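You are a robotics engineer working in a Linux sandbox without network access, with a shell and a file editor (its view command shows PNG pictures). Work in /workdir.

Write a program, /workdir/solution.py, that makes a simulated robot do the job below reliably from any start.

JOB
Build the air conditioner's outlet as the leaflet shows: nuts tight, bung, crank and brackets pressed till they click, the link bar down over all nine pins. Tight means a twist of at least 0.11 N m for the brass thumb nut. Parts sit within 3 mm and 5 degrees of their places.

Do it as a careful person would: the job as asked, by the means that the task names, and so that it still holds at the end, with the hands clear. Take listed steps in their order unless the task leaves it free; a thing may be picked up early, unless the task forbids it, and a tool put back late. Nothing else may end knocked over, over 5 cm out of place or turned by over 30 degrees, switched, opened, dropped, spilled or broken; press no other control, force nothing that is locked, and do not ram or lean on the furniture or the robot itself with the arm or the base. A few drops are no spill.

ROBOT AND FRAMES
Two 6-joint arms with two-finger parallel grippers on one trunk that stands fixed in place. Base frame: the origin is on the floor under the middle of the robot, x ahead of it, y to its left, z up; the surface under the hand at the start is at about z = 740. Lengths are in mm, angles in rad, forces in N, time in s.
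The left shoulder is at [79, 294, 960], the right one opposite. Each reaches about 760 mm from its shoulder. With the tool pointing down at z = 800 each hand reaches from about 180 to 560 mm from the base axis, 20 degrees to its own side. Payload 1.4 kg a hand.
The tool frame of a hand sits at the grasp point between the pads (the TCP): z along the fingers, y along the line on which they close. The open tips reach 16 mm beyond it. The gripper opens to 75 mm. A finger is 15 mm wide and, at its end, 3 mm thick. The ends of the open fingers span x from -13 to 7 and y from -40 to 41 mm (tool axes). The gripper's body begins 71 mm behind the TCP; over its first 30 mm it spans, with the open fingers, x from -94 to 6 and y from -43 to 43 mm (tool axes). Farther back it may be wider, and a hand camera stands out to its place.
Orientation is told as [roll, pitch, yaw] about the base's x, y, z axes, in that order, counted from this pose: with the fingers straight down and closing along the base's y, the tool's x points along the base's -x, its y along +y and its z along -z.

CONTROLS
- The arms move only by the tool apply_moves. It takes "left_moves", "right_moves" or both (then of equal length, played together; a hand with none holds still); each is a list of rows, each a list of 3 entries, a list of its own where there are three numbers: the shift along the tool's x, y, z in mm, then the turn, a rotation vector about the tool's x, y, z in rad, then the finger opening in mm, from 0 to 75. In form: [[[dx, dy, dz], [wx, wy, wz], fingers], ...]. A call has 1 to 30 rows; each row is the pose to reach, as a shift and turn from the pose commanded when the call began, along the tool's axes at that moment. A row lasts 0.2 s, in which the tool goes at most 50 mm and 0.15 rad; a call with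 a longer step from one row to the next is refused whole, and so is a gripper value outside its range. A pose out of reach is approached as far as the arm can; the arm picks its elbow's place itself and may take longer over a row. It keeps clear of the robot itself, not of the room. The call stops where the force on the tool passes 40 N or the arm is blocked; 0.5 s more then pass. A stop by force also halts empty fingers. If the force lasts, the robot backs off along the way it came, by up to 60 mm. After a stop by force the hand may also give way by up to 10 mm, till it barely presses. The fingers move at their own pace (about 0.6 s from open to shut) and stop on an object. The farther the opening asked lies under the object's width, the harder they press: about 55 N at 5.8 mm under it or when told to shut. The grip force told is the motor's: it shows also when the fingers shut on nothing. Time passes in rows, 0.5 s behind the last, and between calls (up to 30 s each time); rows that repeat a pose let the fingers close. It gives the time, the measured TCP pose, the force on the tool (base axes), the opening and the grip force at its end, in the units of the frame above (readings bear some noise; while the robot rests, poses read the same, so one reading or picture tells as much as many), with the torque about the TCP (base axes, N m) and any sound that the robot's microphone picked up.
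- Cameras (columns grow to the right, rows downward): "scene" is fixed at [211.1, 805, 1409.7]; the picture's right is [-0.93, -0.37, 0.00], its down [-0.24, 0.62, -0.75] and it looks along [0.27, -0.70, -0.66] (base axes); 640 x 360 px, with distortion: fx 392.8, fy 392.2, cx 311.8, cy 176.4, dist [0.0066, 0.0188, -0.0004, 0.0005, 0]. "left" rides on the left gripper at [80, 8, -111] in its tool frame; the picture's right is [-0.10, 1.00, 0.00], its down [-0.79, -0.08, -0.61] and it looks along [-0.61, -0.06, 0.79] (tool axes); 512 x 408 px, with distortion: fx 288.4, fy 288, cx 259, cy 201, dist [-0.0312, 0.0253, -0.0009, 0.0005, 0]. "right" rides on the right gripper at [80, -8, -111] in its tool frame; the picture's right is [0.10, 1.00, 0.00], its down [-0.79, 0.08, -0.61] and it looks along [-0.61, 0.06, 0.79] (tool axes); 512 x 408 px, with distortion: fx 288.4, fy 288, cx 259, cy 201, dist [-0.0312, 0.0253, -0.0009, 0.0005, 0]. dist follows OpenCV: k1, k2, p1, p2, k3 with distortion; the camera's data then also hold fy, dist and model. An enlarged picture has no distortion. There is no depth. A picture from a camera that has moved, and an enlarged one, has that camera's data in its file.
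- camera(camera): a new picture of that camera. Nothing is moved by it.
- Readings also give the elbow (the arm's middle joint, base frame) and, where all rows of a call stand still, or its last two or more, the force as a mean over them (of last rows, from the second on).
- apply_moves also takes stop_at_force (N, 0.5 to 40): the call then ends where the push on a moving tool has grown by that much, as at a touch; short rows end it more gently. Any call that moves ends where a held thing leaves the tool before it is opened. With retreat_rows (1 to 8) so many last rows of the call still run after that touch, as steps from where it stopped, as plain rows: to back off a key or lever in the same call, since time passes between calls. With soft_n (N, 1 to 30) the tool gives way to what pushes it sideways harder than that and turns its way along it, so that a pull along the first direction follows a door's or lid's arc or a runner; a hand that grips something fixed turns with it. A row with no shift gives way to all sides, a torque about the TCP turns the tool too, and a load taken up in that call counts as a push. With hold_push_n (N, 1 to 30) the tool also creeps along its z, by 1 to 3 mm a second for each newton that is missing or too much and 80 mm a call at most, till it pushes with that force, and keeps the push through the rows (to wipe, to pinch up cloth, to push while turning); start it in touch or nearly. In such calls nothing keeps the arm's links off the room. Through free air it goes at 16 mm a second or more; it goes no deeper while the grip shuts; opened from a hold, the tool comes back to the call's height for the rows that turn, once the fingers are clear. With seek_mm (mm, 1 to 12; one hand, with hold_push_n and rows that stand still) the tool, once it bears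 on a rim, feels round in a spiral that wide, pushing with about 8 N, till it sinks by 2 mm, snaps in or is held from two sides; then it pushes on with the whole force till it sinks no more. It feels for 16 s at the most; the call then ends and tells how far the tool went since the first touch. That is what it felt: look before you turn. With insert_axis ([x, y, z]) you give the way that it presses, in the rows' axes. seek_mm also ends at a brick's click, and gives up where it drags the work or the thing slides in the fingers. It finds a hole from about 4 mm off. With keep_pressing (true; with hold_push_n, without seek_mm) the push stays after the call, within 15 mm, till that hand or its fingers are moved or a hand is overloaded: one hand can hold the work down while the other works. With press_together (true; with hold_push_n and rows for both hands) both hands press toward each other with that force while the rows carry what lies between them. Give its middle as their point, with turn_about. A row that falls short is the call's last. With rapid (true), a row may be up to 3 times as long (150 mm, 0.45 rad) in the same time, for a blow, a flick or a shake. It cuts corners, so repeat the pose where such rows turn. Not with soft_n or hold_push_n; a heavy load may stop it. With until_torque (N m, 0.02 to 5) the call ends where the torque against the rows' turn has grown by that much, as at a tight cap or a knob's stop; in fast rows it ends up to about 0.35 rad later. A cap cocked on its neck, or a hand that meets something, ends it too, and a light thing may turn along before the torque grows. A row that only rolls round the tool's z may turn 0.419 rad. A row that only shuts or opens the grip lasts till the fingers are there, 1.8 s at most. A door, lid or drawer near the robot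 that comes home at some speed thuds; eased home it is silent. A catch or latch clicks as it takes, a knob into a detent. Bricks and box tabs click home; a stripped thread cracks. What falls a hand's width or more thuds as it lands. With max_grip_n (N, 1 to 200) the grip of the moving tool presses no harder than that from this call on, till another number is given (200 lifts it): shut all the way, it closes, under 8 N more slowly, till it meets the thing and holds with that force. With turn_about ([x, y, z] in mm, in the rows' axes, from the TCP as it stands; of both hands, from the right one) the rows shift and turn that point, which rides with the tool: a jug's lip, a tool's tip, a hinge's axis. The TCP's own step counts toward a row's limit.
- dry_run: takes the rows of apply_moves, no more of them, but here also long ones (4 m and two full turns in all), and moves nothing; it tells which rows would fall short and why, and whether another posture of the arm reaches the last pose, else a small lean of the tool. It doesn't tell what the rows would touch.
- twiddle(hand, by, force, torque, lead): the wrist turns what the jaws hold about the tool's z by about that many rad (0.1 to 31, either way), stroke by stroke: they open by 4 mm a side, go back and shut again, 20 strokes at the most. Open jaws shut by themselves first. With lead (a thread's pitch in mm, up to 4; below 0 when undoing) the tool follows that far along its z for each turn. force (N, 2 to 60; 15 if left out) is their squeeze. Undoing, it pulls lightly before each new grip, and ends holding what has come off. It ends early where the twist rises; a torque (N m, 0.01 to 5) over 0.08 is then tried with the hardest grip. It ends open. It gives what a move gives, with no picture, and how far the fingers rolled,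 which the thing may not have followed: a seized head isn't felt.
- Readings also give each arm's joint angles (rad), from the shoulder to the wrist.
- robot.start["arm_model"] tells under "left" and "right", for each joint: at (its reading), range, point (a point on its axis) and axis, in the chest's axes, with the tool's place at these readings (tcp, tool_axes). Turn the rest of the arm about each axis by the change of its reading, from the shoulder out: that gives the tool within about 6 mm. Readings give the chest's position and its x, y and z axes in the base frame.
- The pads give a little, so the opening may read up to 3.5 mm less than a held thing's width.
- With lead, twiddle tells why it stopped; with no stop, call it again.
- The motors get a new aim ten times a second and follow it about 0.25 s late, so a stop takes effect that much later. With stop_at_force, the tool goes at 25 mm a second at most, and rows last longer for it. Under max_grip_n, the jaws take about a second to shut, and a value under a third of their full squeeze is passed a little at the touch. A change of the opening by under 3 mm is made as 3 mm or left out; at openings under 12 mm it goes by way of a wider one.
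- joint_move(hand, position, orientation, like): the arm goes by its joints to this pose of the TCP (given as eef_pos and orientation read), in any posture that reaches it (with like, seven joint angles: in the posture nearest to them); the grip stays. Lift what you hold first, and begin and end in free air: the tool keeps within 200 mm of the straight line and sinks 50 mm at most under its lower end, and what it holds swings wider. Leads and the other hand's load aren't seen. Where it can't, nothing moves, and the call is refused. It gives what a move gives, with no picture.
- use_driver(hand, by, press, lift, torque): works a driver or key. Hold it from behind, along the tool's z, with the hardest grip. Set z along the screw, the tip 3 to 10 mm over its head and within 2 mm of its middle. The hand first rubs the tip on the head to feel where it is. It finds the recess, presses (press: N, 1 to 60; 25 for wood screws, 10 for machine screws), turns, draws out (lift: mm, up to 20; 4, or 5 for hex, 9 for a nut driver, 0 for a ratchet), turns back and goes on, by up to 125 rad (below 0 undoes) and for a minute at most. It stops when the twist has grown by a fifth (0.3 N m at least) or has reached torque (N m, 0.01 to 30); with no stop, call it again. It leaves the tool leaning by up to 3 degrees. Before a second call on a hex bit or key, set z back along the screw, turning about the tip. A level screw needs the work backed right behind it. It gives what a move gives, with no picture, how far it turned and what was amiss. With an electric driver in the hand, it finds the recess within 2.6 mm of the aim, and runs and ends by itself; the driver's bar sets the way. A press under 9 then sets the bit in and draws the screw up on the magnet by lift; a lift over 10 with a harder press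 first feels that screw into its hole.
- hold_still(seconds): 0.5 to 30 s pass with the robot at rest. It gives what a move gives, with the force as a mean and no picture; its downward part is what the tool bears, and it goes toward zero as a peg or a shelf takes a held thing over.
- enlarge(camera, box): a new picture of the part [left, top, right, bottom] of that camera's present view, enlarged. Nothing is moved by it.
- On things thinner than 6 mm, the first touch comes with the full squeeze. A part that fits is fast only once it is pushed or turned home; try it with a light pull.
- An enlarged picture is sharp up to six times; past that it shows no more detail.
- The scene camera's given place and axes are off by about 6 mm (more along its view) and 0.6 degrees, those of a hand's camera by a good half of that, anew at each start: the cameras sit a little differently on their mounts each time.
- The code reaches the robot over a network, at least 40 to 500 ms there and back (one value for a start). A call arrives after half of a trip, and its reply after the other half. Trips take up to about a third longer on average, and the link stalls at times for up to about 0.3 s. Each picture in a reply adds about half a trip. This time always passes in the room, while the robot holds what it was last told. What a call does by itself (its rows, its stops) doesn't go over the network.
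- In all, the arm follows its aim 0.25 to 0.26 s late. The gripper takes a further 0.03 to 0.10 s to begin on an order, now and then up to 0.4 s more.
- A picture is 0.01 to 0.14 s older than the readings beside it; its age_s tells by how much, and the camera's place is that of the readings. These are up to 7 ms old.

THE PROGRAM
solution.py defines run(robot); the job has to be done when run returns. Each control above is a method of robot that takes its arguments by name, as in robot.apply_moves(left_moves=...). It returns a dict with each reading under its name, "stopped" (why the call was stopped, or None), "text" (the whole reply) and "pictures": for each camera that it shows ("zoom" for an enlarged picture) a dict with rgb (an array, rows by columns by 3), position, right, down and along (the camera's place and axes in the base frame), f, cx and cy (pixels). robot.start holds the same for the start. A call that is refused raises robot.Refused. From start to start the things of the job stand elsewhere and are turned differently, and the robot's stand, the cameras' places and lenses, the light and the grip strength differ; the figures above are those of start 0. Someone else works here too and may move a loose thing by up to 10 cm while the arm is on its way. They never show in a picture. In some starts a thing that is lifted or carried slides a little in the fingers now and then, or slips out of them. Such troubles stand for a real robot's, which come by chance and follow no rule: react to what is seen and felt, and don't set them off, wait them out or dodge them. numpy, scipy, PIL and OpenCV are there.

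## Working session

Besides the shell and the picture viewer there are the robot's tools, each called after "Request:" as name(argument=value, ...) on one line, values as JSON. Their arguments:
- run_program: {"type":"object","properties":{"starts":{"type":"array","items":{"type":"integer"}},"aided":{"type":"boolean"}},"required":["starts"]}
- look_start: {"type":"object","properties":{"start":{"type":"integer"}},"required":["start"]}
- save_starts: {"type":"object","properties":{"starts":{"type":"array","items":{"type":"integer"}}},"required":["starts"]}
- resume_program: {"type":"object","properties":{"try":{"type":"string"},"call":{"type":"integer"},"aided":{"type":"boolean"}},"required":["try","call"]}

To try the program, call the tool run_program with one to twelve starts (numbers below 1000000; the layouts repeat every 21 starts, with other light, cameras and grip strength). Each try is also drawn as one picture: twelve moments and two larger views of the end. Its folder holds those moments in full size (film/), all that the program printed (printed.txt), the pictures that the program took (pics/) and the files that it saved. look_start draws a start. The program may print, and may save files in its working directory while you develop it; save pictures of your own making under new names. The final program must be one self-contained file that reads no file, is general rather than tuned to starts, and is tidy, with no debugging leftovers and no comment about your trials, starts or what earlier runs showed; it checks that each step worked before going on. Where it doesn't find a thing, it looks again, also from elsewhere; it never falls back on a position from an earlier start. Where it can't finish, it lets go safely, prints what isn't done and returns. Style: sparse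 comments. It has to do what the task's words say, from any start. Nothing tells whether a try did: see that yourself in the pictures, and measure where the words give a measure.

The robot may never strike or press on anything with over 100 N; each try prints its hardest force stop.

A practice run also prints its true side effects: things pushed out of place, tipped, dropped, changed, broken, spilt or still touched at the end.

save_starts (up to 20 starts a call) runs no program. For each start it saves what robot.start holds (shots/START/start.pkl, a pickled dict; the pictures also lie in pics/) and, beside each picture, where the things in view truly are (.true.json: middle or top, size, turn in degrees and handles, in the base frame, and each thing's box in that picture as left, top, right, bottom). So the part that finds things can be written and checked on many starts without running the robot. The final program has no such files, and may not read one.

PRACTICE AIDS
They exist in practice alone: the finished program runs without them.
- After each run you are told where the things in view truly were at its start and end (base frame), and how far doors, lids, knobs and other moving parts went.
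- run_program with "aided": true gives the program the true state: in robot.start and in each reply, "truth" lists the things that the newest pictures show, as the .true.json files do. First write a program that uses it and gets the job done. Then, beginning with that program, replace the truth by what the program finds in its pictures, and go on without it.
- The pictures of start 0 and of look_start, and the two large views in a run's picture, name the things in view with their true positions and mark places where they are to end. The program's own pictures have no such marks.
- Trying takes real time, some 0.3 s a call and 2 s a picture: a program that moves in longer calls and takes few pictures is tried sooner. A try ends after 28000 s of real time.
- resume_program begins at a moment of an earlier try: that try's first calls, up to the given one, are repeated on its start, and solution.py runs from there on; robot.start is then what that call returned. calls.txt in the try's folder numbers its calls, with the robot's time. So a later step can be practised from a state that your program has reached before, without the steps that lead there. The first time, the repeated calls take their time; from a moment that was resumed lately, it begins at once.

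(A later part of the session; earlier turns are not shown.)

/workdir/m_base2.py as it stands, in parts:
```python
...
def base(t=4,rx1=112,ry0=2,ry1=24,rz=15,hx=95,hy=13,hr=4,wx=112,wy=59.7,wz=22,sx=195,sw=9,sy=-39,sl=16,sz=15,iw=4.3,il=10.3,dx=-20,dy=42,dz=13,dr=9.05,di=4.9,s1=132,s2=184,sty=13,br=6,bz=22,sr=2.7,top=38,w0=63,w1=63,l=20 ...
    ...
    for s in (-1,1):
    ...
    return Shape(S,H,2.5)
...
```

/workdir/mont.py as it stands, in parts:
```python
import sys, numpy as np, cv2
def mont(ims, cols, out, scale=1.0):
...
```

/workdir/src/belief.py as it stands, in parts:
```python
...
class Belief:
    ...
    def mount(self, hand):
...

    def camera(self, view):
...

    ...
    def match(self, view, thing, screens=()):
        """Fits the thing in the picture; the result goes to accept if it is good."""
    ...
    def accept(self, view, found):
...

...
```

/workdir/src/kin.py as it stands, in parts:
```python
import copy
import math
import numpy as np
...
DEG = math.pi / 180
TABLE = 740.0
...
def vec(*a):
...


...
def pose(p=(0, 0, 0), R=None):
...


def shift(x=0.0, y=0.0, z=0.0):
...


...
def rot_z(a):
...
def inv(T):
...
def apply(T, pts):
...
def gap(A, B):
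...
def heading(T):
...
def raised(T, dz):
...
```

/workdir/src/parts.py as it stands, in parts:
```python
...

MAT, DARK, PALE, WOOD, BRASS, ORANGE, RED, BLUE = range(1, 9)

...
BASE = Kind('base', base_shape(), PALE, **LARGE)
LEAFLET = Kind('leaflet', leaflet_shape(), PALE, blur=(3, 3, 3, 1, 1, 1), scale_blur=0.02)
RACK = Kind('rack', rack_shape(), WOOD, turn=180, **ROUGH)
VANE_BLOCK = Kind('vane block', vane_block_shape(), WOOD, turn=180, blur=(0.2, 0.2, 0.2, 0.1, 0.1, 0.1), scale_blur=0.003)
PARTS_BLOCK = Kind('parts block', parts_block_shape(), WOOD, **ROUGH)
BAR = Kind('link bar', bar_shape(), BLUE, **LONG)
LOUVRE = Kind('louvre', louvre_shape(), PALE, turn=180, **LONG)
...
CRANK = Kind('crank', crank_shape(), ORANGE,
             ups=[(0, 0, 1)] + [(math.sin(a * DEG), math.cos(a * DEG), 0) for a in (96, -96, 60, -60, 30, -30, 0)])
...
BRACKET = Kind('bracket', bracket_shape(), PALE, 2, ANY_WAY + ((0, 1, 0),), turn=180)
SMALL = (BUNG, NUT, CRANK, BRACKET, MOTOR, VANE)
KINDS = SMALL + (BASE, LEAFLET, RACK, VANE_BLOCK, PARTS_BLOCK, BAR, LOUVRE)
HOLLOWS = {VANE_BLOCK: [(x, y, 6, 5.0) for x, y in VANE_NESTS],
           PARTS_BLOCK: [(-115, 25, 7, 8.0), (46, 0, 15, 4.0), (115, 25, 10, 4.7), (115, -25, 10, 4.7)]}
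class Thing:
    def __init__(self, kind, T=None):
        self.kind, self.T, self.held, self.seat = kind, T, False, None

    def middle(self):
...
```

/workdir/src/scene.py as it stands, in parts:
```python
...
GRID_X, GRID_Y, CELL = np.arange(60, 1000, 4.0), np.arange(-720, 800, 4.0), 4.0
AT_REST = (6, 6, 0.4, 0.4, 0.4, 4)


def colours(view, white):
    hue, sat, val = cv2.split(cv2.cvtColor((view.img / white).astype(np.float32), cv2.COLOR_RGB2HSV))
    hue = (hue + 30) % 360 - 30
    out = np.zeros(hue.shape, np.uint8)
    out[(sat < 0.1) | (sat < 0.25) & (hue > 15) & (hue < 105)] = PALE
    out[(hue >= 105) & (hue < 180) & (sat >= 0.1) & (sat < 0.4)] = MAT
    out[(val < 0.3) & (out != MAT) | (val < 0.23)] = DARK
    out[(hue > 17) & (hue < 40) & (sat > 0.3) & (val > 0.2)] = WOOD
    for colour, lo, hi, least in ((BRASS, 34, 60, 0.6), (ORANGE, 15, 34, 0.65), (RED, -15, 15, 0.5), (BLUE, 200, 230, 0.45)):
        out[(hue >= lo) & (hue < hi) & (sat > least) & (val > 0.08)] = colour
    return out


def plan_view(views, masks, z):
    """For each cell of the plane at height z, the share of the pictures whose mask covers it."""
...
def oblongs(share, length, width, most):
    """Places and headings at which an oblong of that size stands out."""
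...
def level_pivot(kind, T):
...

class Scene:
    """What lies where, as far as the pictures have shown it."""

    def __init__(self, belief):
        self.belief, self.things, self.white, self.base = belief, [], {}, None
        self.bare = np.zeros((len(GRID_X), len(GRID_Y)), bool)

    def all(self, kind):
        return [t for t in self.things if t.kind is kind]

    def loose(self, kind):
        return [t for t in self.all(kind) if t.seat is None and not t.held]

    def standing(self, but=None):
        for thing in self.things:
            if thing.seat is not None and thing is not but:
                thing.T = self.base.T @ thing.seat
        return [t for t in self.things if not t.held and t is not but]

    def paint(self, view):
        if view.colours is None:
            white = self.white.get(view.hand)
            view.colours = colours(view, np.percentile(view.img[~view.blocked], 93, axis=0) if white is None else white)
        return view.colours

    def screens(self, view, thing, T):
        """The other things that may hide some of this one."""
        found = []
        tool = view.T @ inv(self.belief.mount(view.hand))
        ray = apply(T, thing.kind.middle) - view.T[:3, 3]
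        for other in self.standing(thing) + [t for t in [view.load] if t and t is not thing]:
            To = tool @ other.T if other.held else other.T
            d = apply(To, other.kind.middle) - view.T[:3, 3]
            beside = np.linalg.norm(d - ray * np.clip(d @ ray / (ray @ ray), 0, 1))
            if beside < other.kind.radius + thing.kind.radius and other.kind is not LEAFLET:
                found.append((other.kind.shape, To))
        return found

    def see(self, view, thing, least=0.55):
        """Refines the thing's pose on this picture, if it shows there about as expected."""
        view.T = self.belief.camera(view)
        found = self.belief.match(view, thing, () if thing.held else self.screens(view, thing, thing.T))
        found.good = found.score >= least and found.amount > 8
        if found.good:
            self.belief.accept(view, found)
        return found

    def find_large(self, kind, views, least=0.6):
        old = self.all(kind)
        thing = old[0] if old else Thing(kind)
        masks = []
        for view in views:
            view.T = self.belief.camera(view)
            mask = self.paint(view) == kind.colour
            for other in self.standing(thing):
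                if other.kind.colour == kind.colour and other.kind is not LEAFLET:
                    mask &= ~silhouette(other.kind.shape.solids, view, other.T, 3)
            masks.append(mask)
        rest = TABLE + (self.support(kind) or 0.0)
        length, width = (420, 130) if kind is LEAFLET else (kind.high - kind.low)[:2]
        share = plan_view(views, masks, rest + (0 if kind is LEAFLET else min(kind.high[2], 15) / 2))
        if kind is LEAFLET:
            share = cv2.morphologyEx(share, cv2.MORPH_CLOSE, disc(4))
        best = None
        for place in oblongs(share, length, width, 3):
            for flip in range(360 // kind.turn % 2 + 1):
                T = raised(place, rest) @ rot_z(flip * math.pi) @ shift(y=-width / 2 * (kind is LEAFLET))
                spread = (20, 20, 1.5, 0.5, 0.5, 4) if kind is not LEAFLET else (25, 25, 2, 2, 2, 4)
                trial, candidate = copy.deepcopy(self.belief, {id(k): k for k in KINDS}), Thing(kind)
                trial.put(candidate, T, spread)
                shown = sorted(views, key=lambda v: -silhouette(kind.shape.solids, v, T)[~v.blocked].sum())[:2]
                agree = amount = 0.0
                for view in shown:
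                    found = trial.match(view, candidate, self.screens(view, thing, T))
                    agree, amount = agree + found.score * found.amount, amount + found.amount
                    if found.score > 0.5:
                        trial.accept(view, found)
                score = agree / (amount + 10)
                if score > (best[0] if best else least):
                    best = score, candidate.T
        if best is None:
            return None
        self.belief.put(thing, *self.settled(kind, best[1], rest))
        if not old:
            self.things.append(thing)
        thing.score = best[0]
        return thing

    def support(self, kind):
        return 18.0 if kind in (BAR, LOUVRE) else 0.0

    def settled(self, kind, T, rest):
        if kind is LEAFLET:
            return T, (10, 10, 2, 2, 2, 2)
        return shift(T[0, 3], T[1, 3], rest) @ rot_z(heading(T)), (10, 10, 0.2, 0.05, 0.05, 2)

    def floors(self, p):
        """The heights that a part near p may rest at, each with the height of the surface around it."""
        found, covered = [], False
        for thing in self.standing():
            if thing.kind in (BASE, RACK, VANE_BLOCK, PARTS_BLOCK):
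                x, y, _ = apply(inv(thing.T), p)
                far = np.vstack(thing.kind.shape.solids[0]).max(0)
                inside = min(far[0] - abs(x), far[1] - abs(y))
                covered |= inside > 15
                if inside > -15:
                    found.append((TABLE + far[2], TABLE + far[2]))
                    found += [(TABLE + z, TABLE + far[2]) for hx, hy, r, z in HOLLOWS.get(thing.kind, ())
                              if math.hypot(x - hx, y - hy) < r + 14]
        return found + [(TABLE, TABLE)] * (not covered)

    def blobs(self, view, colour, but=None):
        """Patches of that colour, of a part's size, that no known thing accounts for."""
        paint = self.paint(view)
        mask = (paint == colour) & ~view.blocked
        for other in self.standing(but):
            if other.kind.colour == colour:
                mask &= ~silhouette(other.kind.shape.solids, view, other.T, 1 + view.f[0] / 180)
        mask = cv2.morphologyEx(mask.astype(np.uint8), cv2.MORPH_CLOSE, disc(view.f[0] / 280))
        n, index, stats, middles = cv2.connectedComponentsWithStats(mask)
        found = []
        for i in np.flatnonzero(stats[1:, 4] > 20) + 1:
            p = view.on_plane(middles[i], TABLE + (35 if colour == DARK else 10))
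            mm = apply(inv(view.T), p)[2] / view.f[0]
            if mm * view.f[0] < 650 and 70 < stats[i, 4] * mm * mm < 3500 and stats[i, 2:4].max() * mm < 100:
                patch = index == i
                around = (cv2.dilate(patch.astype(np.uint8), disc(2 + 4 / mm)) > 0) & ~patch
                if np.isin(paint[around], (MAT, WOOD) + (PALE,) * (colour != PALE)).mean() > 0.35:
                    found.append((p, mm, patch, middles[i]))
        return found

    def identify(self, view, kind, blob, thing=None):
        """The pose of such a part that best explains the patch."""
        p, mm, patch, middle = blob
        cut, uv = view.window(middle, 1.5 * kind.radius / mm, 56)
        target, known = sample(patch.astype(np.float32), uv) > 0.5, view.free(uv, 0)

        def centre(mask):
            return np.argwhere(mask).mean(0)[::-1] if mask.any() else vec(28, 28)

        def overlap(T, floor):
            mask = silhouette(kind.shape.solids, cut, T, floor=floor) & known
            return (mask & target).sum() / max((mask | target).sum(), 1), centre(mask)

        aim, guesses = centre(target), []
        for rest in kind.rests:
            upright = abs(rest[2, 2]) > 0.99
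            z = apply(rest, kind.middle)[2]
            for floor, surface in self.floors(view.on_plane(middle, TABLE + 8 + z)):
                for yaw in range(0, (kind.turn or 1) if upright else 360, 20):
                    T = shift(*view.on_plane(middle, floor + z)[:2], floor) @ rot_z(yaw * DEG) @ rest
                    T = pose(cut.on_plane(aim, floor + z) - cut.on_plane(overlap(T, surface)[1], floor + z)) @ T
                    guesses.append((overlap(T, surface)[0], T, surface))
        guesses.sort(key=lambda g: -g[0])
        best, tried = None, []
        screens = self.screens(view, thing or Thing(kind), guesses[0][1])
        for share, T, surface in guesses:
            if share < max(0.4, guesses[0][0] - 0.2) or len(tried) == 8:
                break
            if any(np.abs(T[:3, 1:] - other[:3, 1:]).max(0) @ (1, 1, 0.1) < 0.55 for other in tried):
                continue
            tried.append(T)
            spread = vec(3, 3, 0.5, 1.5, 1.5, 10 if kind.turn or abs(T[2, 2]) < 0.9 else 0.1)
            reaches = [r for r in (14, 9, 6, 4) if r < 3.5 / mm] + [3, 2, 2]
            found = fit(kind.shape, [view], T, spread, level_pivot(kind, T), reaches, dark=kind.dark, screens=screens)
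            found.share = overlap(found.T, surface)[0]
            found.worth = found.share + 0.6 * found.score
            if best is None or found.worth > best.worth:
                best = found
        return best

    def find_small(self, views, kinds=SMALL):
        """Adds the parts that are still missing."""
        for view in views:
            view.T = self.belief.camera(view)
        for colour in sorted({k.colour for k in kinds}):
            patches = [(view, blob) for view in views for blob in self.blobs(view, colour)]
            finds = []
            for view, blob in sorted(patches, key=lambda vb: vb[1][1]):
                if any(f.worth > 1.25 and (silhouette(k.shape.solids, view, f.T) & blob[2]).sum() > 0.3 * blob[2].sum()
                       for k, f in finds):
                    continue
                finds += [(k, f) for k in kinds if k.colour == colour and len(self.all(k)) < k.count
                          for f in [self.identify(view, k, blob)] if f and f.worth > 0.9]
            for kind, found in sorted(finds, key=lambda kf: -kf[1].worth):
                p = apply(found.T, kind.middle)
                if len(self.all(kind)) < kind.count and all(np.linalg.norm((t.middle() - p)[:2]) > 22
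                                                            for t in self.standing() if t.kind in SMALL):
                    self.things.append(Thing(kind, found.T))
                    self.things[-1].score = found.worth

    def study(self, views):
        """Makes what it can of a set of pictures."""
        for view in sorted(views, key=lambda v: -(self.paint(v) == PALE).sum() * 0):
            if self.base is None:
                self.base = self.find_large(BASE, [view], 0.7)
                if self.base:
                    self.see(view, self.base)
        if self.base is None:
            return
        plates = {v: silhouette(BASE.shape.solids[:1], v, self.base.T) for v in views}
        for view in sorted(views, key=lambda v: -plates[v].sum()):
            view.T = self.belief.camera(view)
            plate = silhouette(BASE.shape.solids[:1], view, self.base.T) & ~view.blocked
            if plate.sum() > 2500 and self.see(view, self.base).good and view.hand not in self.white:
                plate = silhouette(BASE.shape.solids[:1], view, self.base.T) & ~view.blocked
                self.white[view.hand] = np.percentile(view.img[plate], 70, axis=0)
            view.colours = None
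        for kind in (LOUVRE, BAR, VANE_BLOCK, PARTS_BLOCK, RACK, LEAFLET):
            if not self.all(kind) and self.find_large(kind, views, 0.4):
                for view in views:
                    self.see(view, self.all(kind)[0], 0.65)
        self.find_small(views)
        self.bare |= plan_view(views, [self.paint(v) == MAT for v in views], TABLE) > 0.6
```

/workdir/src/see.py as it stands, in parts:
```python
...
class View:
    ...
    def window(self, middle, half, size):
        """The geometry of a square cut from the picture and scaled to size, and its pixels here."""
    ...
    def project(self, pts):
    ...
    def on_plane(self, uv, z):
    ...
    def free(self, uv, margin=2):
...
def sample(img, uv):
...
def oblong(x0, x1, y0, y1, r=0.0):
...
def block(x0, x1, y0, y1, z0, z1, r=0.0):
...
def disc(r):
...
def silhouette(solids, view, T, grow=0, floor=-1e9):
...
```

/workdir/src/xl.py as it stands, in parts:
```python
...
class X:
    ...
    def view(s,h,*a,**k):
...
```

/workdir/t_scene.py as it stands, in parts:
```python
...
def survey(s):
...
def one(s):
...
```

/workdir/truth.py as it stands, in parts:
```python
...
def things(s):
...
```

```bash
cd /workdir && python - <<'E'
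s=open('src/scene.py').read()
s=s.replace("""                if np.isin(paint[around], (MAT, WOOD) + (PALE,) * (colour != PALE)).mean() > 0.35:
""","""                ground = [MAT] + [t.kind.colour for t, inside in self.beneath(p) if inside > -40 and t.kind.colour != colour]
                if np.isin(paint[around], ground).mean() > 0.35:
""")
i=s.index("    def floors(self, p):"); j=s.index("    def blobs(")
s=s[:i]+'''    def beneath(self, p):
        """The things that parts can rest on, each with how far p lies within its outline."""
        boards = [t for t in self.things if t.kind in BOARDS]
        return [(t, (t.kind.high - np.abs(apply(inv(t.T), p)))[:2].min()) for t in boards]

    def floors(self, p):
        """The heights that a part near p may rest at, each with the height of the surface around it."""
        found, covered = [], False
        for thing, inside in self.beneath(p):
            x, y, _ = apply(inv(thing.T), p)
            top = TABLE + BOARDS[thing.kind]
            covered |= inside > 15
            if inside > -15:
                found.append((top, top))
                found += [(TABLE + z, top) for hx, hy, r, z in HOLLOWS.get(thing.kind, ())
                          if math.hypot(x - hx, y - hy) < r + 14]
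        return found + [(TABLE, TABLE)] * (not covered)

'''+s[j:]
s=s.replace("guesses.append((overlap(T, surface)[0], T, surface))","guesses.append((overlap(T, surface)[0] + bonus, bonus, T, surface))")
s=s.replace("""            z = apply(rest, kind.middle)[2]
""","""            bonus = 0.1 * min(mm, 1) * (rest[2, 2] > 0.99 and kind not in (CRANK, BRACKET))
            z = apply(rest, kind.middle)[2]
""")
s=s.replace("guesses[0][1])\n        for share, T, surface in guesses:","guesses[0][2])\n        for share, bonus, T, surface in guesses:")
s=s.replace("found.worth = found.share + 0.6 * found.score","found.worth = found.share + 0.6 * found.score + bonus")
s=s.replace("for view in sorted(views, key=lambda v: -(self.paint(v) == PALE).sum() * 0):","for view in views:")
s=s.replace("self.see(view, self.base).good and view.hand","self.see(view, self.base, 0.8).good and view.hand")
open('src/scene.py','w').write(s)
s=open('src/parts.py').read()
s=s.replace("HOLLOWS = {","BOARDS = {BASE: 4.2, RACK: 7.5, VANE_BLOCK: 15.0, PARTS_BLOCK: 15.0}\nHOLLOWS = {")
open('src/parts.py','w').write(s)
E
OMP_NUM_THREADS=1 python t_scene.py | sed 's/ bg.*|/ |/'
```

```text
0 23s off [2. 3.] | 
1 26s off [ 2. -3.] | MISSING crank 1; motor@[591.0, -148.0, 755.0] e[0. 0. 0.] tilt 0 dy 180 w1.41
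2 57s off [0. 0.] | link bar@[446.0, 32.0, 763.0] e[-13.   1.   0.] tilt 0 dy -0 w0.67
3 32s off [ 1. -1.] | motor@[704.0, -170.0, 755.0] e[ 2. -3.  0.] tilt 0 dy 173 w1.10; nut@[507.0, -401.0, 749.0] e[-3.  1. -2.] tilt 0 dy 0 w1.23
4 35s off [-1.  1.] | 
5 25s off [ 2. -2.] | vane@[201.0, 201.0, 774.0] e[50. 54. -0.] tilt 0 dy -102 w1.30; vane@[251.0, 260.0, 774.0] e[-0. -5. -0.] tilt 0 dy -23 w1.30
6 30s off [ 1. -2.] | 
7 31s off [-0. -0.] | 
8 23s off [2. 1.] | motor@[234.0, -189.0, 755.0] e[599. 231.   0.] tilt 0 dy 74 w0.98
9 25s off [0. 3.] | motor@[674.0, -161.0, 755.0] e[1. 0. 0.] tilt 0 dy -175 w1.16
10 30s off [ 3. -1.] | motor@[421.0, -342.0, 759.0] e[-1. -1.  1.] tilt 0 dy -179 w1.57; nut@[242.0, -399.0, 762.0] e[-11.  -6. -15.] tilt 0 dy 0 w1.44
11 25s off [-1. -1.] | motor@[219.0, -309.0, 755.0] e[  95. 1029.    1.] tilt 0 dy -136 w1.01
12 32s off [-1. -5.] | motor@[686.0, -253.0, 755.0] e[-328. -466.    8.] tilt 0 dy -42 w1.23; nut@[542.0, -150.0, 762.0] e[  9.   4. -15.] tilt 0 dy 0 w1.38
13 31s off [-2.  8.] | motor@[716.0, -298.0, 755.0] e[ 2. -1.  0.] tilt 0 dy 179 w1.22
14 29s off [-1.  2.] | 
15 25s off [-1.  3.] | MISSING crank 1; vane@[425.0, 362.0, 778.0] e[ 0. -1. 10.] tilt 0 dy -1 w1.27
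16 29s off [0. 1.] | MISSING crank 1; vane@[487.0, 318.0, 778.0] e[-4. -3. 10.] tilt 1 dy 1 w1.33; motor@[365.0, -329.0, 755.0] e[-1. -0.  0.] tilt 0 dy 175 w1.31
17 29s off [  5. -12.] | vane@[509.0, 515.0, 774.0] e[-5. -8. -0.] tilt 0 dy 3 w1.25
18 29s off [ 0. -1.] | 
19 25s off [-1. -2.] | vane@[395.0, 298.0, 778.0] e[-2. -3. 10.] tilt 1 dy 1 w1.26; bung@[497.0, -248.0, 752.0] e[ 2. -2.  1.] tilt 0 dy 0 w1.48
```

```bash
cd /workdir && python mont.py v/a.png 2 0.7 v/scene1.jpg v/scene16.jpg v/scene11.jpg v/scene12.jpg
```

```text
(no output)
```

View /workdir/v/a.png

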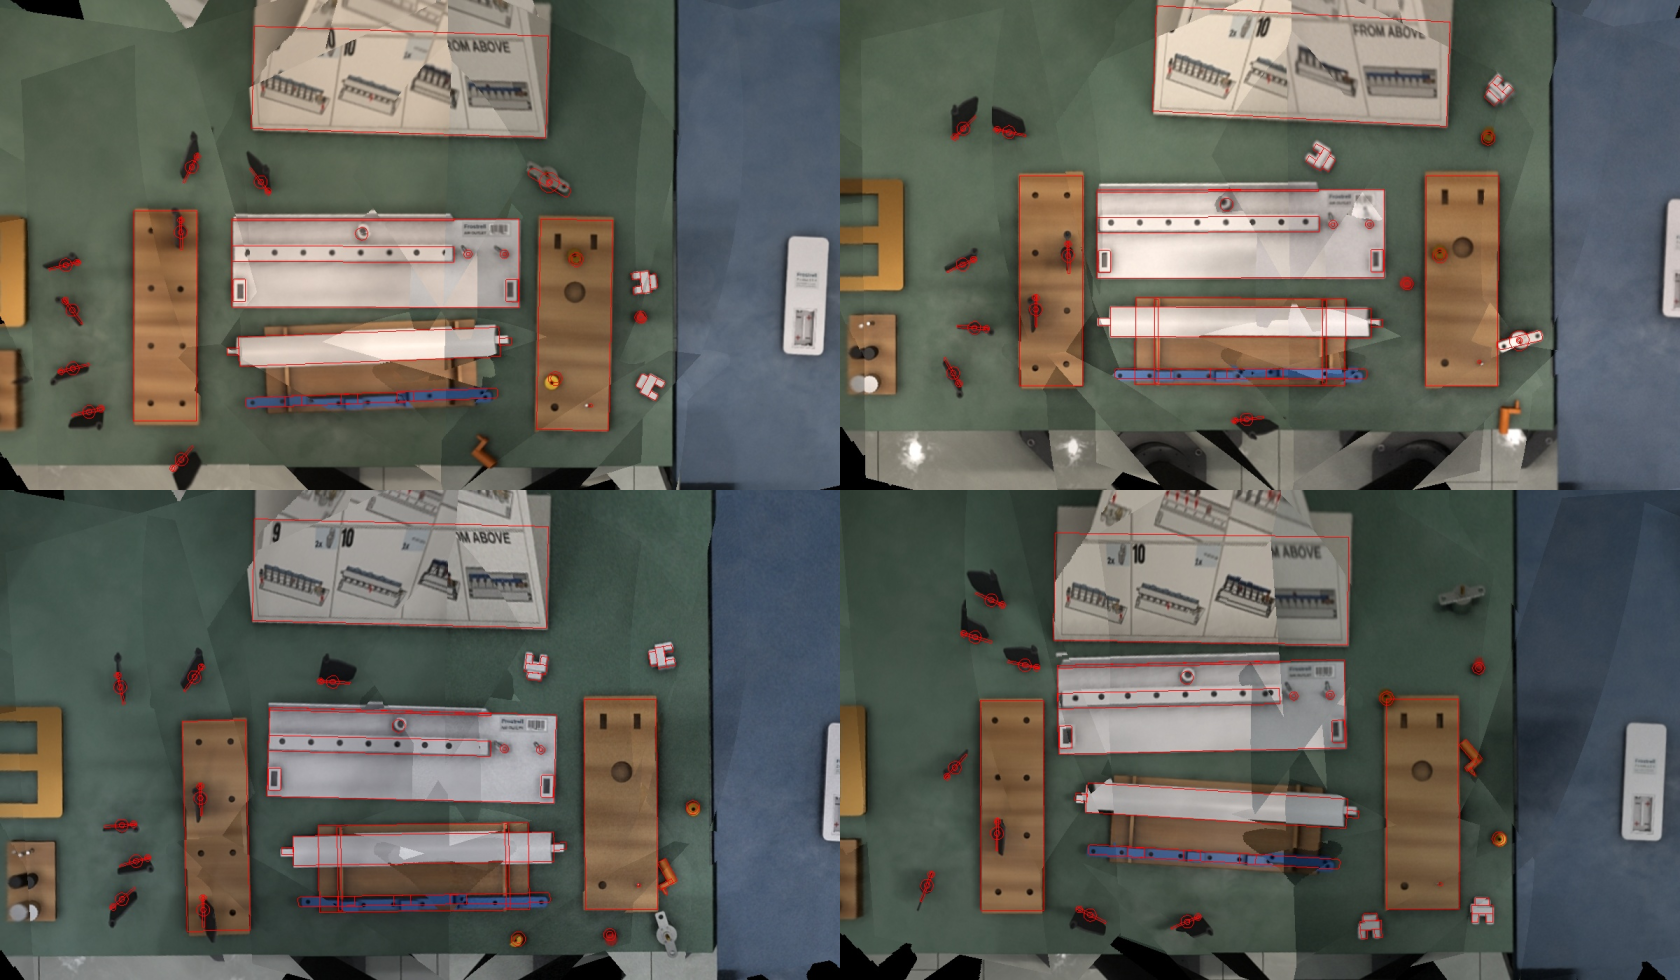

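```bash
cd /workdir && cat > /tmp/t2.py <<'E'
import sys; sys.path.insert(0,'/workdir')
from t_scene import *
Scene.find_small=lambda *a:None
LUT=np.array([(255,0,255),(60,120,60),(0,0,0),(255,255,255),(40,80,130),(0,220,220),(0,120,255),(0,0,255),(255,80,0)],np.uint8)
ims=[]
for s,p in ((1,(205,-60,746)),(16,(256,-315,746)),(11,(219,-309,755)),(12,(686,-253,755)),(8,(234,-189,755))):
    S,V=survey(s)
    if s==1: p=(205,-50,746)
    W=[(apply(inv(v.T),p)[2],v) for v in V if v.free(v.project(np.array([p])),15)[0] and apply(inv(v.T),p)[2]>50]
    W=[v for d,v in sorted(W,key=lambda x:x[0])][:4]
    for v in (W+W+W+W)[:4]:
        u=v.project(np.array([p]))[0].astype(int); g=lambda im: cv2.resize(np.pad(im,((45,45),(45,45),(0,0)))[u[1]:u[1]+90,u[0]:u[0]+90],(180,180),interpolation=cv2.INTER_NEAREST)
        ims+=[g(v.raw[:,:,::-1]),g(LUT[S.paint(v)])]
mont(ims,8,'v/a.png')
E
OMP_NUM_THREADS=1 python /tmp/t2.py
```

```text
(no output)
```

View /workdir/v/a.png

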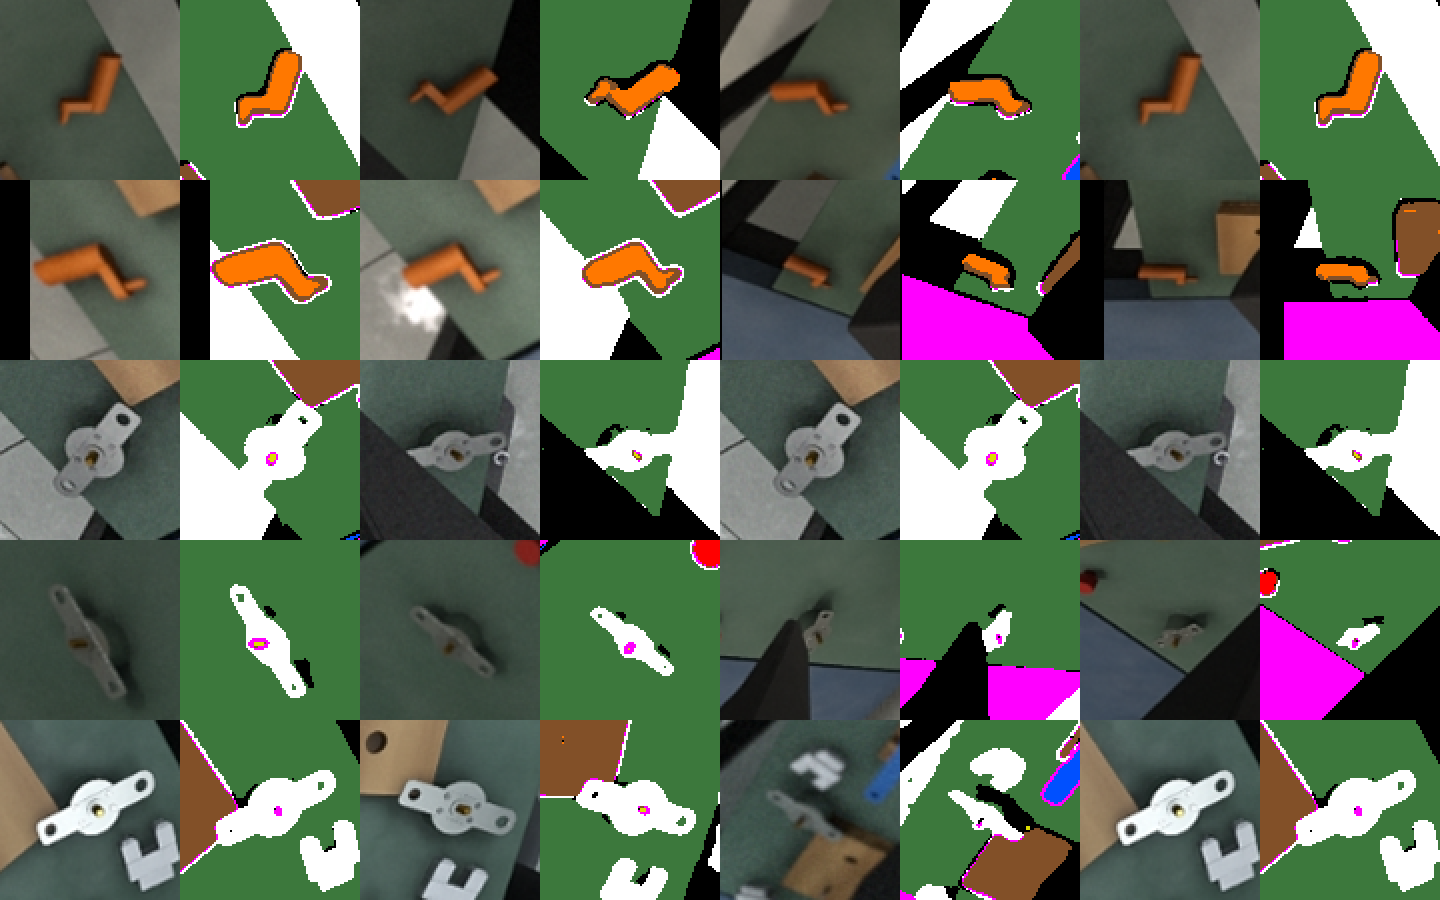

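```bash
cd /workdir && python - <<'E'
s=open('src/scene.py').read()
i=s.index("class Scene:")
head=s[:i]
body='''class Scene:
    """What lies where, as far as the pictures have shown it."""

    def __init__(self, belief):
        self.belief, self.things, self.white, self.base = belief, [], {}, None
        self.bare = np.zeros((len(GRID_X), len(GRID_Y)), bool)
        self.outline = oblong(GRID_X[0], GRID_X[-1], GRID_Y[0], GRID_Y[-1])
        self.mistaken = []

    def all(self, kind):
        return [t for t in self.things if t.kind is kind]

    def loose(self, kind):
        return [t for t in self.all(kind) if t.seat is None and not t.held]

    def standing(self, but=None):
        for thing in self.things:
            if thing.seat is not None and thing is not but:
                thing.T = self.base.T @ thing.seat
        return [t for t in self.things if not t.held and t is not but]

    def paint(self, view):
        if view.colours is None:
            white = self.white.get(view.hand)
            view.colours = colours(view, np.percentile(view.img[~view.blocked], 93, axis=0) if white is None else white)
        return view.colours

    def screens(self, view, thing, T):
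        """The other things that may hide some of this one."""
        found = []
        tool = view.T @ inv(self.belief.mount(view.hand))
        ray = apply(T, thing.kind.middle) - view.T[:3, 3]
        for other in self.standing(thing) + [t for t in [view.load] if t and t.held and t is not thing]:
            To = tool @ other.T if other.held else other.T
            d = apply(To, other.kind.middle) - view.T[:3, 3]
            beside = np.linalg.norm(d - ray * np.clip(d @ ray / (ray @ ray), 0, 1))
            if beside < other.kind.radius + thing.kind.radius and other.kind is not LEAFLET:
                found.append((other.kind.shape, To))
        return found

    def see(self, view, thing, least=0.55):
        """Refines the thing's pose on this picture, if it shows there about as expected."""
        view.T = self.belief.camera(view)
        found = self.belief.match(view, thing, () if thing.held else self.screens(view, thing, thing.T))
        found.good = found.score >= least and found.amount > 8
        if found.good:
            self.belief.accept(view, found)
        return found

    def find_large(self, kind, views, least=0.4):
        thing = (self.all(kind) + [Thing(kind)])[0]
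        masks = []
        for view in views:
            view.T = self.belief.camera(view)
            mask = self.paint(view) == kind.colour
            for other in self.standing(thing):
                if other.kind.colour == kind.colour and (other.kind is not LEAFLET or kind is not BASE):
                    mask &= ~silhouette(other.kind.shape.solids, view, other.T, 3)
            masks.append(mask)
        aloft = kind in (BAR, LOUVRE)
        rest = TABLE + 15 * aloft
        length, width = (420, 130) if kind is LEAFLET else (kind.high - kind.low)[:2]
        share = plan_view(views, masks, rest + (0 if kind is LEAFLET else min(kind.high[2], 15) / 2))
        if kind is LEAFLET:
            share = cv2.morphologyEx(share, cv2.MORPH_CLOSE, disc(4))
        places = oblongs(share, length, width, 3)
        if kind is RACK:
            laid = [t.T[:3, 3] for t in self.all(BAR) + self.all(LOUVRE)]
            places = [T for T in places if any(np.linalg.norm(T[:2, 3] - p[:2]) < 110 for p in laid)]
        spread = (25, 25, 2, 2, 2, 4) if kind is LEAFLET else (12, 12, 7, 1.5, 1, 3) if aloft else (20, 20, 1.5, 0.5, 0.5, 4)
        best = None
        for place in places:
            for flip in range(360 // kind.turn % 2 + 1):
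                T = raised(place, rest) @ rot_z(flip * math.pi) @ shift(y=-width / 2 * (kind is LEAFLET))
                trial, candidate = copy.deepcopy(self.belief, {id(k): k for k in KINDS}), Thing(kind)
                trial.put(candidate, T, spread)
                shown = sorted(views, key=lambda v: -silhouette(kind.shape.solids, v, T)[~v.blocked].sum())[:2]
                agree = amount = 0.0
                for view in shown:
                    found = trial.match(view, candidate, self.screens(view, thing, T))
                    agree, amount = agree + found.score * found.amount, amount + found.amount
                    if found.score > 0.5:
                        trial.accept(view, found)
                if agree / (amount + 10) > least:
                    least, best = agree / (amount + 10), candidate.T
            if least > 0.8:
                break
        if best is None:
            return None
        if aloft or kind is LEAFLET:
            self.belief.put(thing, best, (8, 8, 5, 1.5, 1, 2))
        else:
            self.belief.put(thing, shift(*best[:2, 3], TABLE) @ rot_z(heading(best)), (10, 10, 0.2, 0.05, 0.05, 2))
        if thing not in self.things:
            self.things.append(thing)
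        thing.worth = least
        return thing

    def beneath(self, p):
        """The things that parts can rest on, each with how far p lies within its outline."""
        boards = [t for t in self.things if t.kind in BOARDS]
        return [(t, (t.kind.high - np.abs(apply(inv(t.T), p)))[:2].min()) for t in boards]

    def floors(self, p):
        """The heights that a part near p may rest at, each with the height of the surface around it."""
        found, covered = [], False
        for thing, inside in self.beneath(p):
            x, y, _ = apply(inv(thing.T), p)
            top = TABLE + BOARDS[thing.kind]
            covered |= inside > 15
            if inside > -15:
                found.append((top, top))
                found += [(TABLE + z, top) for hx, hy, r, z in HOLLOWS.get(thing.kind, ())
                          if math.hypot(x - hx, y - hy) < r + 14]
        return found + [(TABLE, TABLE)] * (not covered)

    def inside(self, p):
        return cv2.pointPolygonTest(np.float32(self.outline), (float(p[0]), float(p[1])), True)

    def telling(self, view, colour):
        """The pixels at which a part of that colour would stand out."""
        mask = ~view.blocked
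        if colour in (PALE, DARK):
            p = view.on_plane(np.stack(np.meshgrid(np.arange(view.w), np.arange(view.h)), -1), TABLE)
            table = np.zeros(self.bare.shape, np.uint8)
            cv2.fillConvexPoly(table, np.int32((self.outline - (GRID_X[0], GRID_Y[0])) / CELL)[:, ::-1], 1)
            if colour == PALE:
                mask &= sample(np.pad(cv2.erode(table, disc(1)), 1), (p[..., 1::-1] - (GRID_Y[0], GRID_X[0])) / CELL + 1) > 0
            mask &= ~silhouette(BEAM, view, np.eye(4), view.f[0] / 30)
        return mask

    def blobs(self, view, colour, but=None):
        """Patches of that colour, of a part's size, that no known thing accounts for."""
        paint, known = self.paint(view), self.telling(view, colour)
        for other in self.standing(but):
            if other.kind.colour == colour:
                known &= ~silhouette(other.kind.shape.solids, view, other.T, 1 + view.f[0] / 180)
        mask = ((paint == colour) & known).astype(np.uint8)
        if colour == PALE:
            mask = cv2.morphologyEx(mask, cv2.MORPH_OPEN, disc(1 + view.f[0] / 700))
        mask = cv2.morphologyEx(mask, cv2.MORPH_CLOSE, disc(view.f[0] / 280))
        n, index, stats, middles = cv2.connectedComponentsWithStats(mask)
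        found = []
        for i in np.flatnonzero(stats[1:, 4] > 20) + 1:
            p = view.on_plane(middles[i], TABLE + (35 if colour == DARK else 10))
            mm = apply(inv(view.T), p)[2] / view.f[0]
            if mm * view.f[0] < 650 and 70 < stats[i, 4] * mm * mm < 3500 and stats[i, 2:4].max() * mm < 100 and self.inside(p) > -25:
                away = cv2.distanceTransform((index != i).astype(np.uint8), cv2.DIST_L2, 3)
                ground = [MAT] + [t.kind.colour for t, inside in self.beneath(p) if inside > -40 and t.kind.colour != colour]
                around = (away > 3) & (away < 4 + 8 / mm) & known
                if around.any() and np.isin(paint[around], ground).mean() > 0.3:
                    found.append(Blob(p, mm, index == i, middles[i], known))
        return found

    def identify(self, view, kind, blob, thing=None):
        """The pose of such a part that best explains the patch."""
        cut, uv = view.window(blob.middle, 1.5 * kind.radius / blob.mm, 56)
        target = sample(blob.patch.astype(np.float32), uv) > 0.5
        known = view.free(uv, 0) & (sample(blob.known.astype(np.float32), uv) > 0.5)

        def centre(mask):
            return np.argwhere(mask).mean(0)[::-1] if mask.any() else vec(28, 28)

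        def overlap(T, surface):
            mask = silhouette(kind.shape.solids, cut, T, floor=surface) & known
            return (mask & target).sum() / max((mask | target).sum(), 1), centre(mask)

        def guess(rest, yaw, floor, surface):
            z = floor + apply(rest, kind.middle)[2]
            T = shift(*view.on_plane(blob.middle, z)[:2], floor) @ rot_z(yaw * DEG) @ rest
            T = pose(cut.on_plane(aim, z) - cut.on_plane(overlap(T, surface)[1], z)) @ T
            bonus = 0.1 * min(blob.mm + 0.2, 1) * (rest[2, 2] > 0.99 and kind not in (CRANK, BRACKET))
            return overlap(T, surface)[0] + bonus, bonus, T, (rest, yaw, floor, surface)

        aim = centre(target)
        guesses = [guess(rest, yaw, *floor) for rest in kind.rests
                   for floor in self.floors(view.on_plane(blob.middle, TABLE + 8 + apply(rest, kind.middle)[2]))
                   for yaw in range(0, (kind.turn or 1) if abs(rest[2, 2]) > 0.99 else 360, 20)]
        guesses.sort(key=lambda g: -g[0])
        best, tried = None, []
        screens = self.screens(view, thing or Thing(kind), guesses[0][2])
        for share, bonus, T, (rest, yaw, floor, surface) in guesses:
            if share < max(0.4, guesses[0][0] - 0.2) or len(tried) == 8:
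                break
            if any(np.abs(T[:3, 1:] - other[:3, 1:]).max(0) @ (1, 1, 0.15) < 0.55 for other in tried):
                continue
            tried.append(T)
            spins = kind.turn or abs(T[2, 2]) < 0.9
            T = max((guess(rest, yaw + d * bool(spins), floor, surface) for d in (0, -7, 7)), key=lambda g: g[0])[2]
            reaches = [r for r in (14, 9, 6, 4) if r < 3.5 / blob.mm] + [3, 2, 2]
            found = fit(kind.shape, [view], T, (3, 3, 1.5, 1.5, 1.5, 10 if spins else 0.1), level_pivot(kind, T), reaches,
                        dark=kind.dark, screens=screens)
            found.worth = overlap(found.T, surface)[0] + 0.6 * found.score + bonus
            found.rest, found.floor = rest, floor
            if best is None or found.worth > best.worth:
                best = found
        return best

    def find_small(self, views, kinds=SMALL):
        """Adds the parts that are still missing."""
        for view in views:
            view.T = self.belief.camera(view)
        for colour in sorted({k.colour for k in kinds if len(self.all(k)) < k.count}):
            patches = [(view, blob) for view in views for blob in self.blobs(view, colour)]
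            finds = []
            for view, blob in sorted(patches, key=lambda vb: vb[1].mm):
                if any(f.worth > 1.3 and (silhouette(k.shape.solids, view, f.T) & blob.patch).sum() > 0.3 * blob.patch.sum()
                       for k, f in finds):
                    continue
                finds += [(k, f) for k in kinds if k.colour == colour and len(self.all(k)) < k.count
                          for f in [self.identify(view, k, blob)] if f and f.worth > 0.9]
            for kind, found in sorted(finds, key=lambda kf: -kf[1].worth):
                thing = Thing(kind, found.T)
                taken = [t.middle() for t in self.standing() if t.kind in SMALL and t.kind.colour == colour]
                taken += [p for k, p in self.mistaken if k is kind and found.worth < 1.25]
                if len(self.all(kind)) < kind.count and all(np.linalg.norm((thing.middle() - p)[:2]) > 0.8 * kind.radius + 8
                                                            for p in taken):
                    thing.worth = found.worth
                    self.things.append(thing)

    def study(self, views):
        """Makes what it can of a set of pictures."""
        for view in views:
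            if self.base is None:
                self.base = self.find_large(BASE, [view], 0.75)
                if self.base:
                    self.see(view, self.base)
        if self.base is None:
            return
        plates = {v: silhouette(BASE.shape.solids[:1], v, self.base.T) for v in views}
        for view in sorted(views, key=lambda v: -plates[v].sum()):
            view.T = self.belief.camera(view)
            plate = silhouette(BASE.shape.solids[:1], view, self.base.T) & ~view.blocked
            if plate.sum() > 2500 and self.see(view, self.base, 0.8).good and view.hand not in self.white:
                plate = silhouette(BASE.shape.solids[:1], view, self.base.T) & ~view.blocked
                self.white[view.hand] = np.percentile(view.img[plate], 70, axis=0)
            view.colours = None
        for kind in (LOUVRE, BAR, VANE_BLOCK, PARTS_BLOCK, RACK, LEAFLET):
            if not self.all(kind) and self.find_large(kind, views):
                for view in views:
                    self.see(view, self.all(kind)[0], 0.7)
        self.bare |= plan_view(views, [self.paint(v) == MAT for v in views], TABLE) > 0.6
        cells = np.argwhere(cv2.morphologyEx(self.bare.astype(np.uint8), cv2.MORPH_OPEN, disc(3)))
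        if len(cells):
            self.outline = cv2.convexHull(np.float32(cells * CELL + (GRID_X[0], GRID_Y[0])))[:, 0]
        self.find_small(views)
'''
head=head.replace("def colours(view","Blob = collections.namedtuple('Blob', 'p mm patch middle known')\n\n\ndef colours(view").replace("AT_REST = (6, 6, 0.4, 0.4, 0.4, 4)\n\n\n","")
open('src/scene.py','w').write(head+body)
s=open('src/kin.py').read().replace("import copy\n","import collections\nimport copy\n"); open('src/kin.py','w').write(s)
s=open('src/parts.py').read()
s=s.replace("MAT, DARK, PALE","BEAM = [block(-80, 165, y, y + 43, 793, 853) for y in range(-430, 430, 43)]\nMAT, DARK, PALE").replace("self.held, self.seat = kind, T, False, None","self.held, self.seat, self.worth = kind, T, False, None, 0.0")
open('src/parts.py','w').write(s)
s=open('t_scene.py').read().replace('.score','.worth'); open('t_scene.py','w').write(s)
E
OMP_NUM_THREADS=1 python t_scene.py | sed 's/ bg.* rk/ rk/'
```

```text
0 18s off [2. 3.] rk0.90 vk0.81 pk0.96 lr0.89 le0.95 | 
1 21s off [ 2. -3.] bg1.44 nt1.40 ck1.36 bt1.31 mr1.42 ve1.34 be0.94 lt0.94 vk0.85 pk0.90 lr0.89 le0.94 | MISSING rack 1; motor@[591.0, -148.0, 755.0] e[0. 0. 0.] tilt 0 dy 180 w1.42
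2 44s off [ 1. -1.] rk0.87 vk0.86 pk0.85 lr0.65 le0.90 | link bar@[446.0, 32.0, 763.0] e[ -2. -17.   1.] tilt 1 dy 180 w0.65
3 20s off [ 1. -0.] rk0.88 vk0.86 pk0.96 lr0.87 le0.93 | nut@[507.0, -401.0, 749.0] e[-2.  1. -2.] tilt 0 dy 0 w1.23
4 23s off [-1.  1.] rk0.83 vk0.82 pk0.85 lr0.93 le0.94 | vane@[338.0, 255.0, 778.0] e[ 3. -1. 10.] tilt 1 dy -0 w1.14
5 21s off [ 3. -2.] rk0.81 vk0.79 pk0.95 lr0.87 le0.91 | vane@[201.0, 201.0, 774.0] e[-19.  61.  -0.] tilt 0 dy 153 w1.20; motor@[296.0, -328.0, 755.0] e[-0.  0.  1.] tilt 0 dy -180 w1.49
6 18s off [ 1. -2.] rk0.72 vk0.94 pk0.93 lr0.83 le0.93 | 
7 26s off [-0. -0.] rk0.85 vk0.79 pk0.93 lr0.85 le0.93 | nut@[435.0, -279.0, 749.0] e[ 1. -1. -2.] tilt 0 dy 0 w1.33
8 24s off [2. 1.] rk0.64 vk0.87 pk0.94 lr0.78 le0.93 | bracket@[240.0, -349.0, 746.0] e[ 2. -1.  9.] tilt 91 dy 0 w1.27
9 21s off [1. 2.] rk0.89 vk0.77 pk0.87 lr0.88 le0.93 | motor@[674.0, -161.0, 755.0] e[-0.  0.  0.] tilt 0 dy 179 w1.31
10 25s off [ 2. -0.] rk0.85 vk0.89 pk0.77 lr0.76 le0.91 | nut@[242.0, -399.0, 762.0] e[-13.  -6. -15.] tilt 0 dy 0 w1.44
11 21s off [-1. -1.] rk0.78 vk0.77 pk0.96 lr0.89 le0.92 | motor@[219.0, -309.0, 755.0] e[ 2. -0.  0.] tilt 0 dy -180 w1.46
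12 20s off [-1. -5.] bg1.52 nt1.38 ck1.36 bt1.31 mr1.09 ve1.35 be0.94 lt0.93 vk0.89 pk0.90 lr0.90 le0.93 | MISSING rack 1; motor@[686.0, -253.0, 755.0] e[3. 1. 0.] tilt 0 dy 175 w1.09; nut@[542.0, -150.0, 762.0] e[  9.   4. -15.] tilt 0 dy 0 w1.38
13 18s off [-2.  8.] rk0.90 vk0.92 pk0.94 lr0.89 le0.95 | motor@[716.0, -298.0, 755.0] e[ 2. -1. -0.] tilt 0 dy 179 w1.23
14 19s off [-1.  2.] bg1.42 nt1.38 ck1.29 bt1.33 mr1.43 ve1.31 be0.94 lt0.80 vk0.82 pk0.84 lr0.86 le0.95 | MISSING rack 1
15 17s off [-1.  3.] bg1.52 nt1.29 ck1.13 bt1.40 mr1.51 ve1.31 be0.94 lt0.82 vk0.89 pk0.85 lr0.92 le0.93 | MISSING rack 1
16 19s off [-0.  2.] rk0.89 vk0.79 pk0.96 lr0.86 le0.95 | 
17 18s off [  4. -12.] bg1.54 nt1.38 ck1.35 bt1.32 mr1.54 ve1.32 be0.93 lt0.94 vk0.92 pk0.88 lr0.93 le0.92 | MISSING rack 1; motor@[489.0, -269.0, 755.0] e[ 5. -1.  0.] tilt 0 dy -179 w1.54
18 25s off [ 0. -0.] rk0.59 vk0.78 pk0.89 lr0.78 le0.63 | louvre@[339.0, 100.0, 763.0] e[-162.  275.    1.] tilt 1 dy -1 w0.63
19 17s off [-2. -2.] rk0.89 vk0.80 pk0.95 lr0.89 le0.95 | motor@[398.0, -364.0, 755.0] e[1. 1. 0.] tilt 0 dy -180 w1.48; bung@[497.0, -248.0, 752.0] e[ 2. -2.  1.] tilt 0 dy 0 w1.47
```

```bash
cd /workdir && python - <<'E'
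s=open('src/scene.py').read()
a=s.index("        for kind in (LOUVRE, BAR, VANE_BLOCK"); b=s.index("        self.bare |= plan_view"); c=s.index("        self.find_small(views)\n",b)
s=s[:a]+s[b:c]+s[a:b]+s[c:]
s=s.replace("""            mask = self.paint(view) == kind.colour
""","""            mask = (self.paint(view) == kind.colour) & self.telling(view, kind.colour)
""")
s=s.replace("""        places = oblongs(share, length, width, 3)
        if kind is RACK:
            laid = [t.T[:3, 3] for t in self.all(BAR) + self.all(LOUVRE)]
            places = [T for T in places if any(np.linalg.norm(T[:2, 3] - p[:2]) < 110 for p in laid)]
""","""        places = oblongs(share, length, width, 3)
        laid = [t.T for t in self.all(BAR) + self.all(LOUVRE)]
        if kind is RACK and laid:
            between = shift(*np.mean(laid, 0)[:2, 3]) @ rot_z(heading(laid[0]))
            places = [T for T in places if gap(T, between)[0] < 110] + [between]
""")
open('src/scene.py','w').write(s)
E
OMP_NUM_THREADS=1 python t_scene.py 1 2 12 14 15 17 18 5 8 10| sed 's/ bg.* rk/ rk/';  python mont.py v/a.png 2 0.7 v/scene2.jpg v/scene5.jpg
```

```text
1 21s off [ 2. -3.] rk0.74 vk0.85 pk0.90 lr0.89 le0.94 | motor@[591.0, -148.0, 755.0] e[ 0. -0.  0.] tilt 0 dy 180 w1.42
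2 41s off [ 1. -1.] rk0.87 vk0.86 pk0.85 lr0.65 le0.90 | link bar@[446.0, 32.0, 763.0] e[ -2. -17.   1.] tilt 1 dy 180 w0.65
12 20s off [-1. -5.] rk0.94 vk0.89 pk0.90 lr0.90 le0.93 | motor@[686.0, -253.0, 755.0] e[3. 1. 0.] tilt 0 dy 175 w1.09; nut@[542.0, -150.0, 762.0] e[  9.   4. -15.] tilt 0 dy 0 w1.38
14 19s off [-1.  2.] rk0.91 vk0.82 pk0.84 lr0.86 le0.95 | 
15 18s off [0. 3.] rk0.81 vk0.89 pk0.85 lr0.92 le0.93 | 
17 17s off [  4. -12.] rk0.93 vk0.92 pk0.88 lr0.93 le0.92 | motor@[489.0, -269.0, 755.0] e[ 5. -1.  0.] tilt 0 dy -179 w1.54; nut@[424.0, -236.0, 762.0] e[ 12.  -5. -12.] tilt 90 dy 0 w1.46
18 21s off [1. 0.] bg1.54 nt1.38 ck1.44 bt1.37 mr1.55 ve1.18 be0.95 lt0.89 vk0.78 pk0.89 lr0.78 le0.66 | MISSING rack 1; vane@[430.0, 502.0, 774.0] e[-85.  -4.  -0.] tilt 0 dy -175 w1.33; louvre@[339.0, 100.0, 763.0] e[315.  60. -12.] tilt 2 dy 2 w0.66
5 21s off [ 3. -2.] rk0.81 vk0.79 pk0.95 lr0.87 le0.91 | vane@[201.0, 201.0, 774.0] e[-19.  61.  -0.] tilt 0 dy 153 w1.20; motor@[296.0, -328.0, 755.0] e[-0.  0.  1.] tilt 0 dy -180 w1.49
8 23s off [2. 1.] rk0.64 vk0.87 pk0.94 lr0.78 le0.93 | bracket@[240.0, -349.0, 746.0] e[ 2. -1.  9.] tilt 91 dy 0 w1.27
10 24s off [ 3. -0.] rk0.85 vk0.89 pk0.77 lr0.76 le0.91 | nut@[242.0, -399.0, 762.0] e[-13.  -6. -15.] tilt 0 dy 0 w1.44
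```

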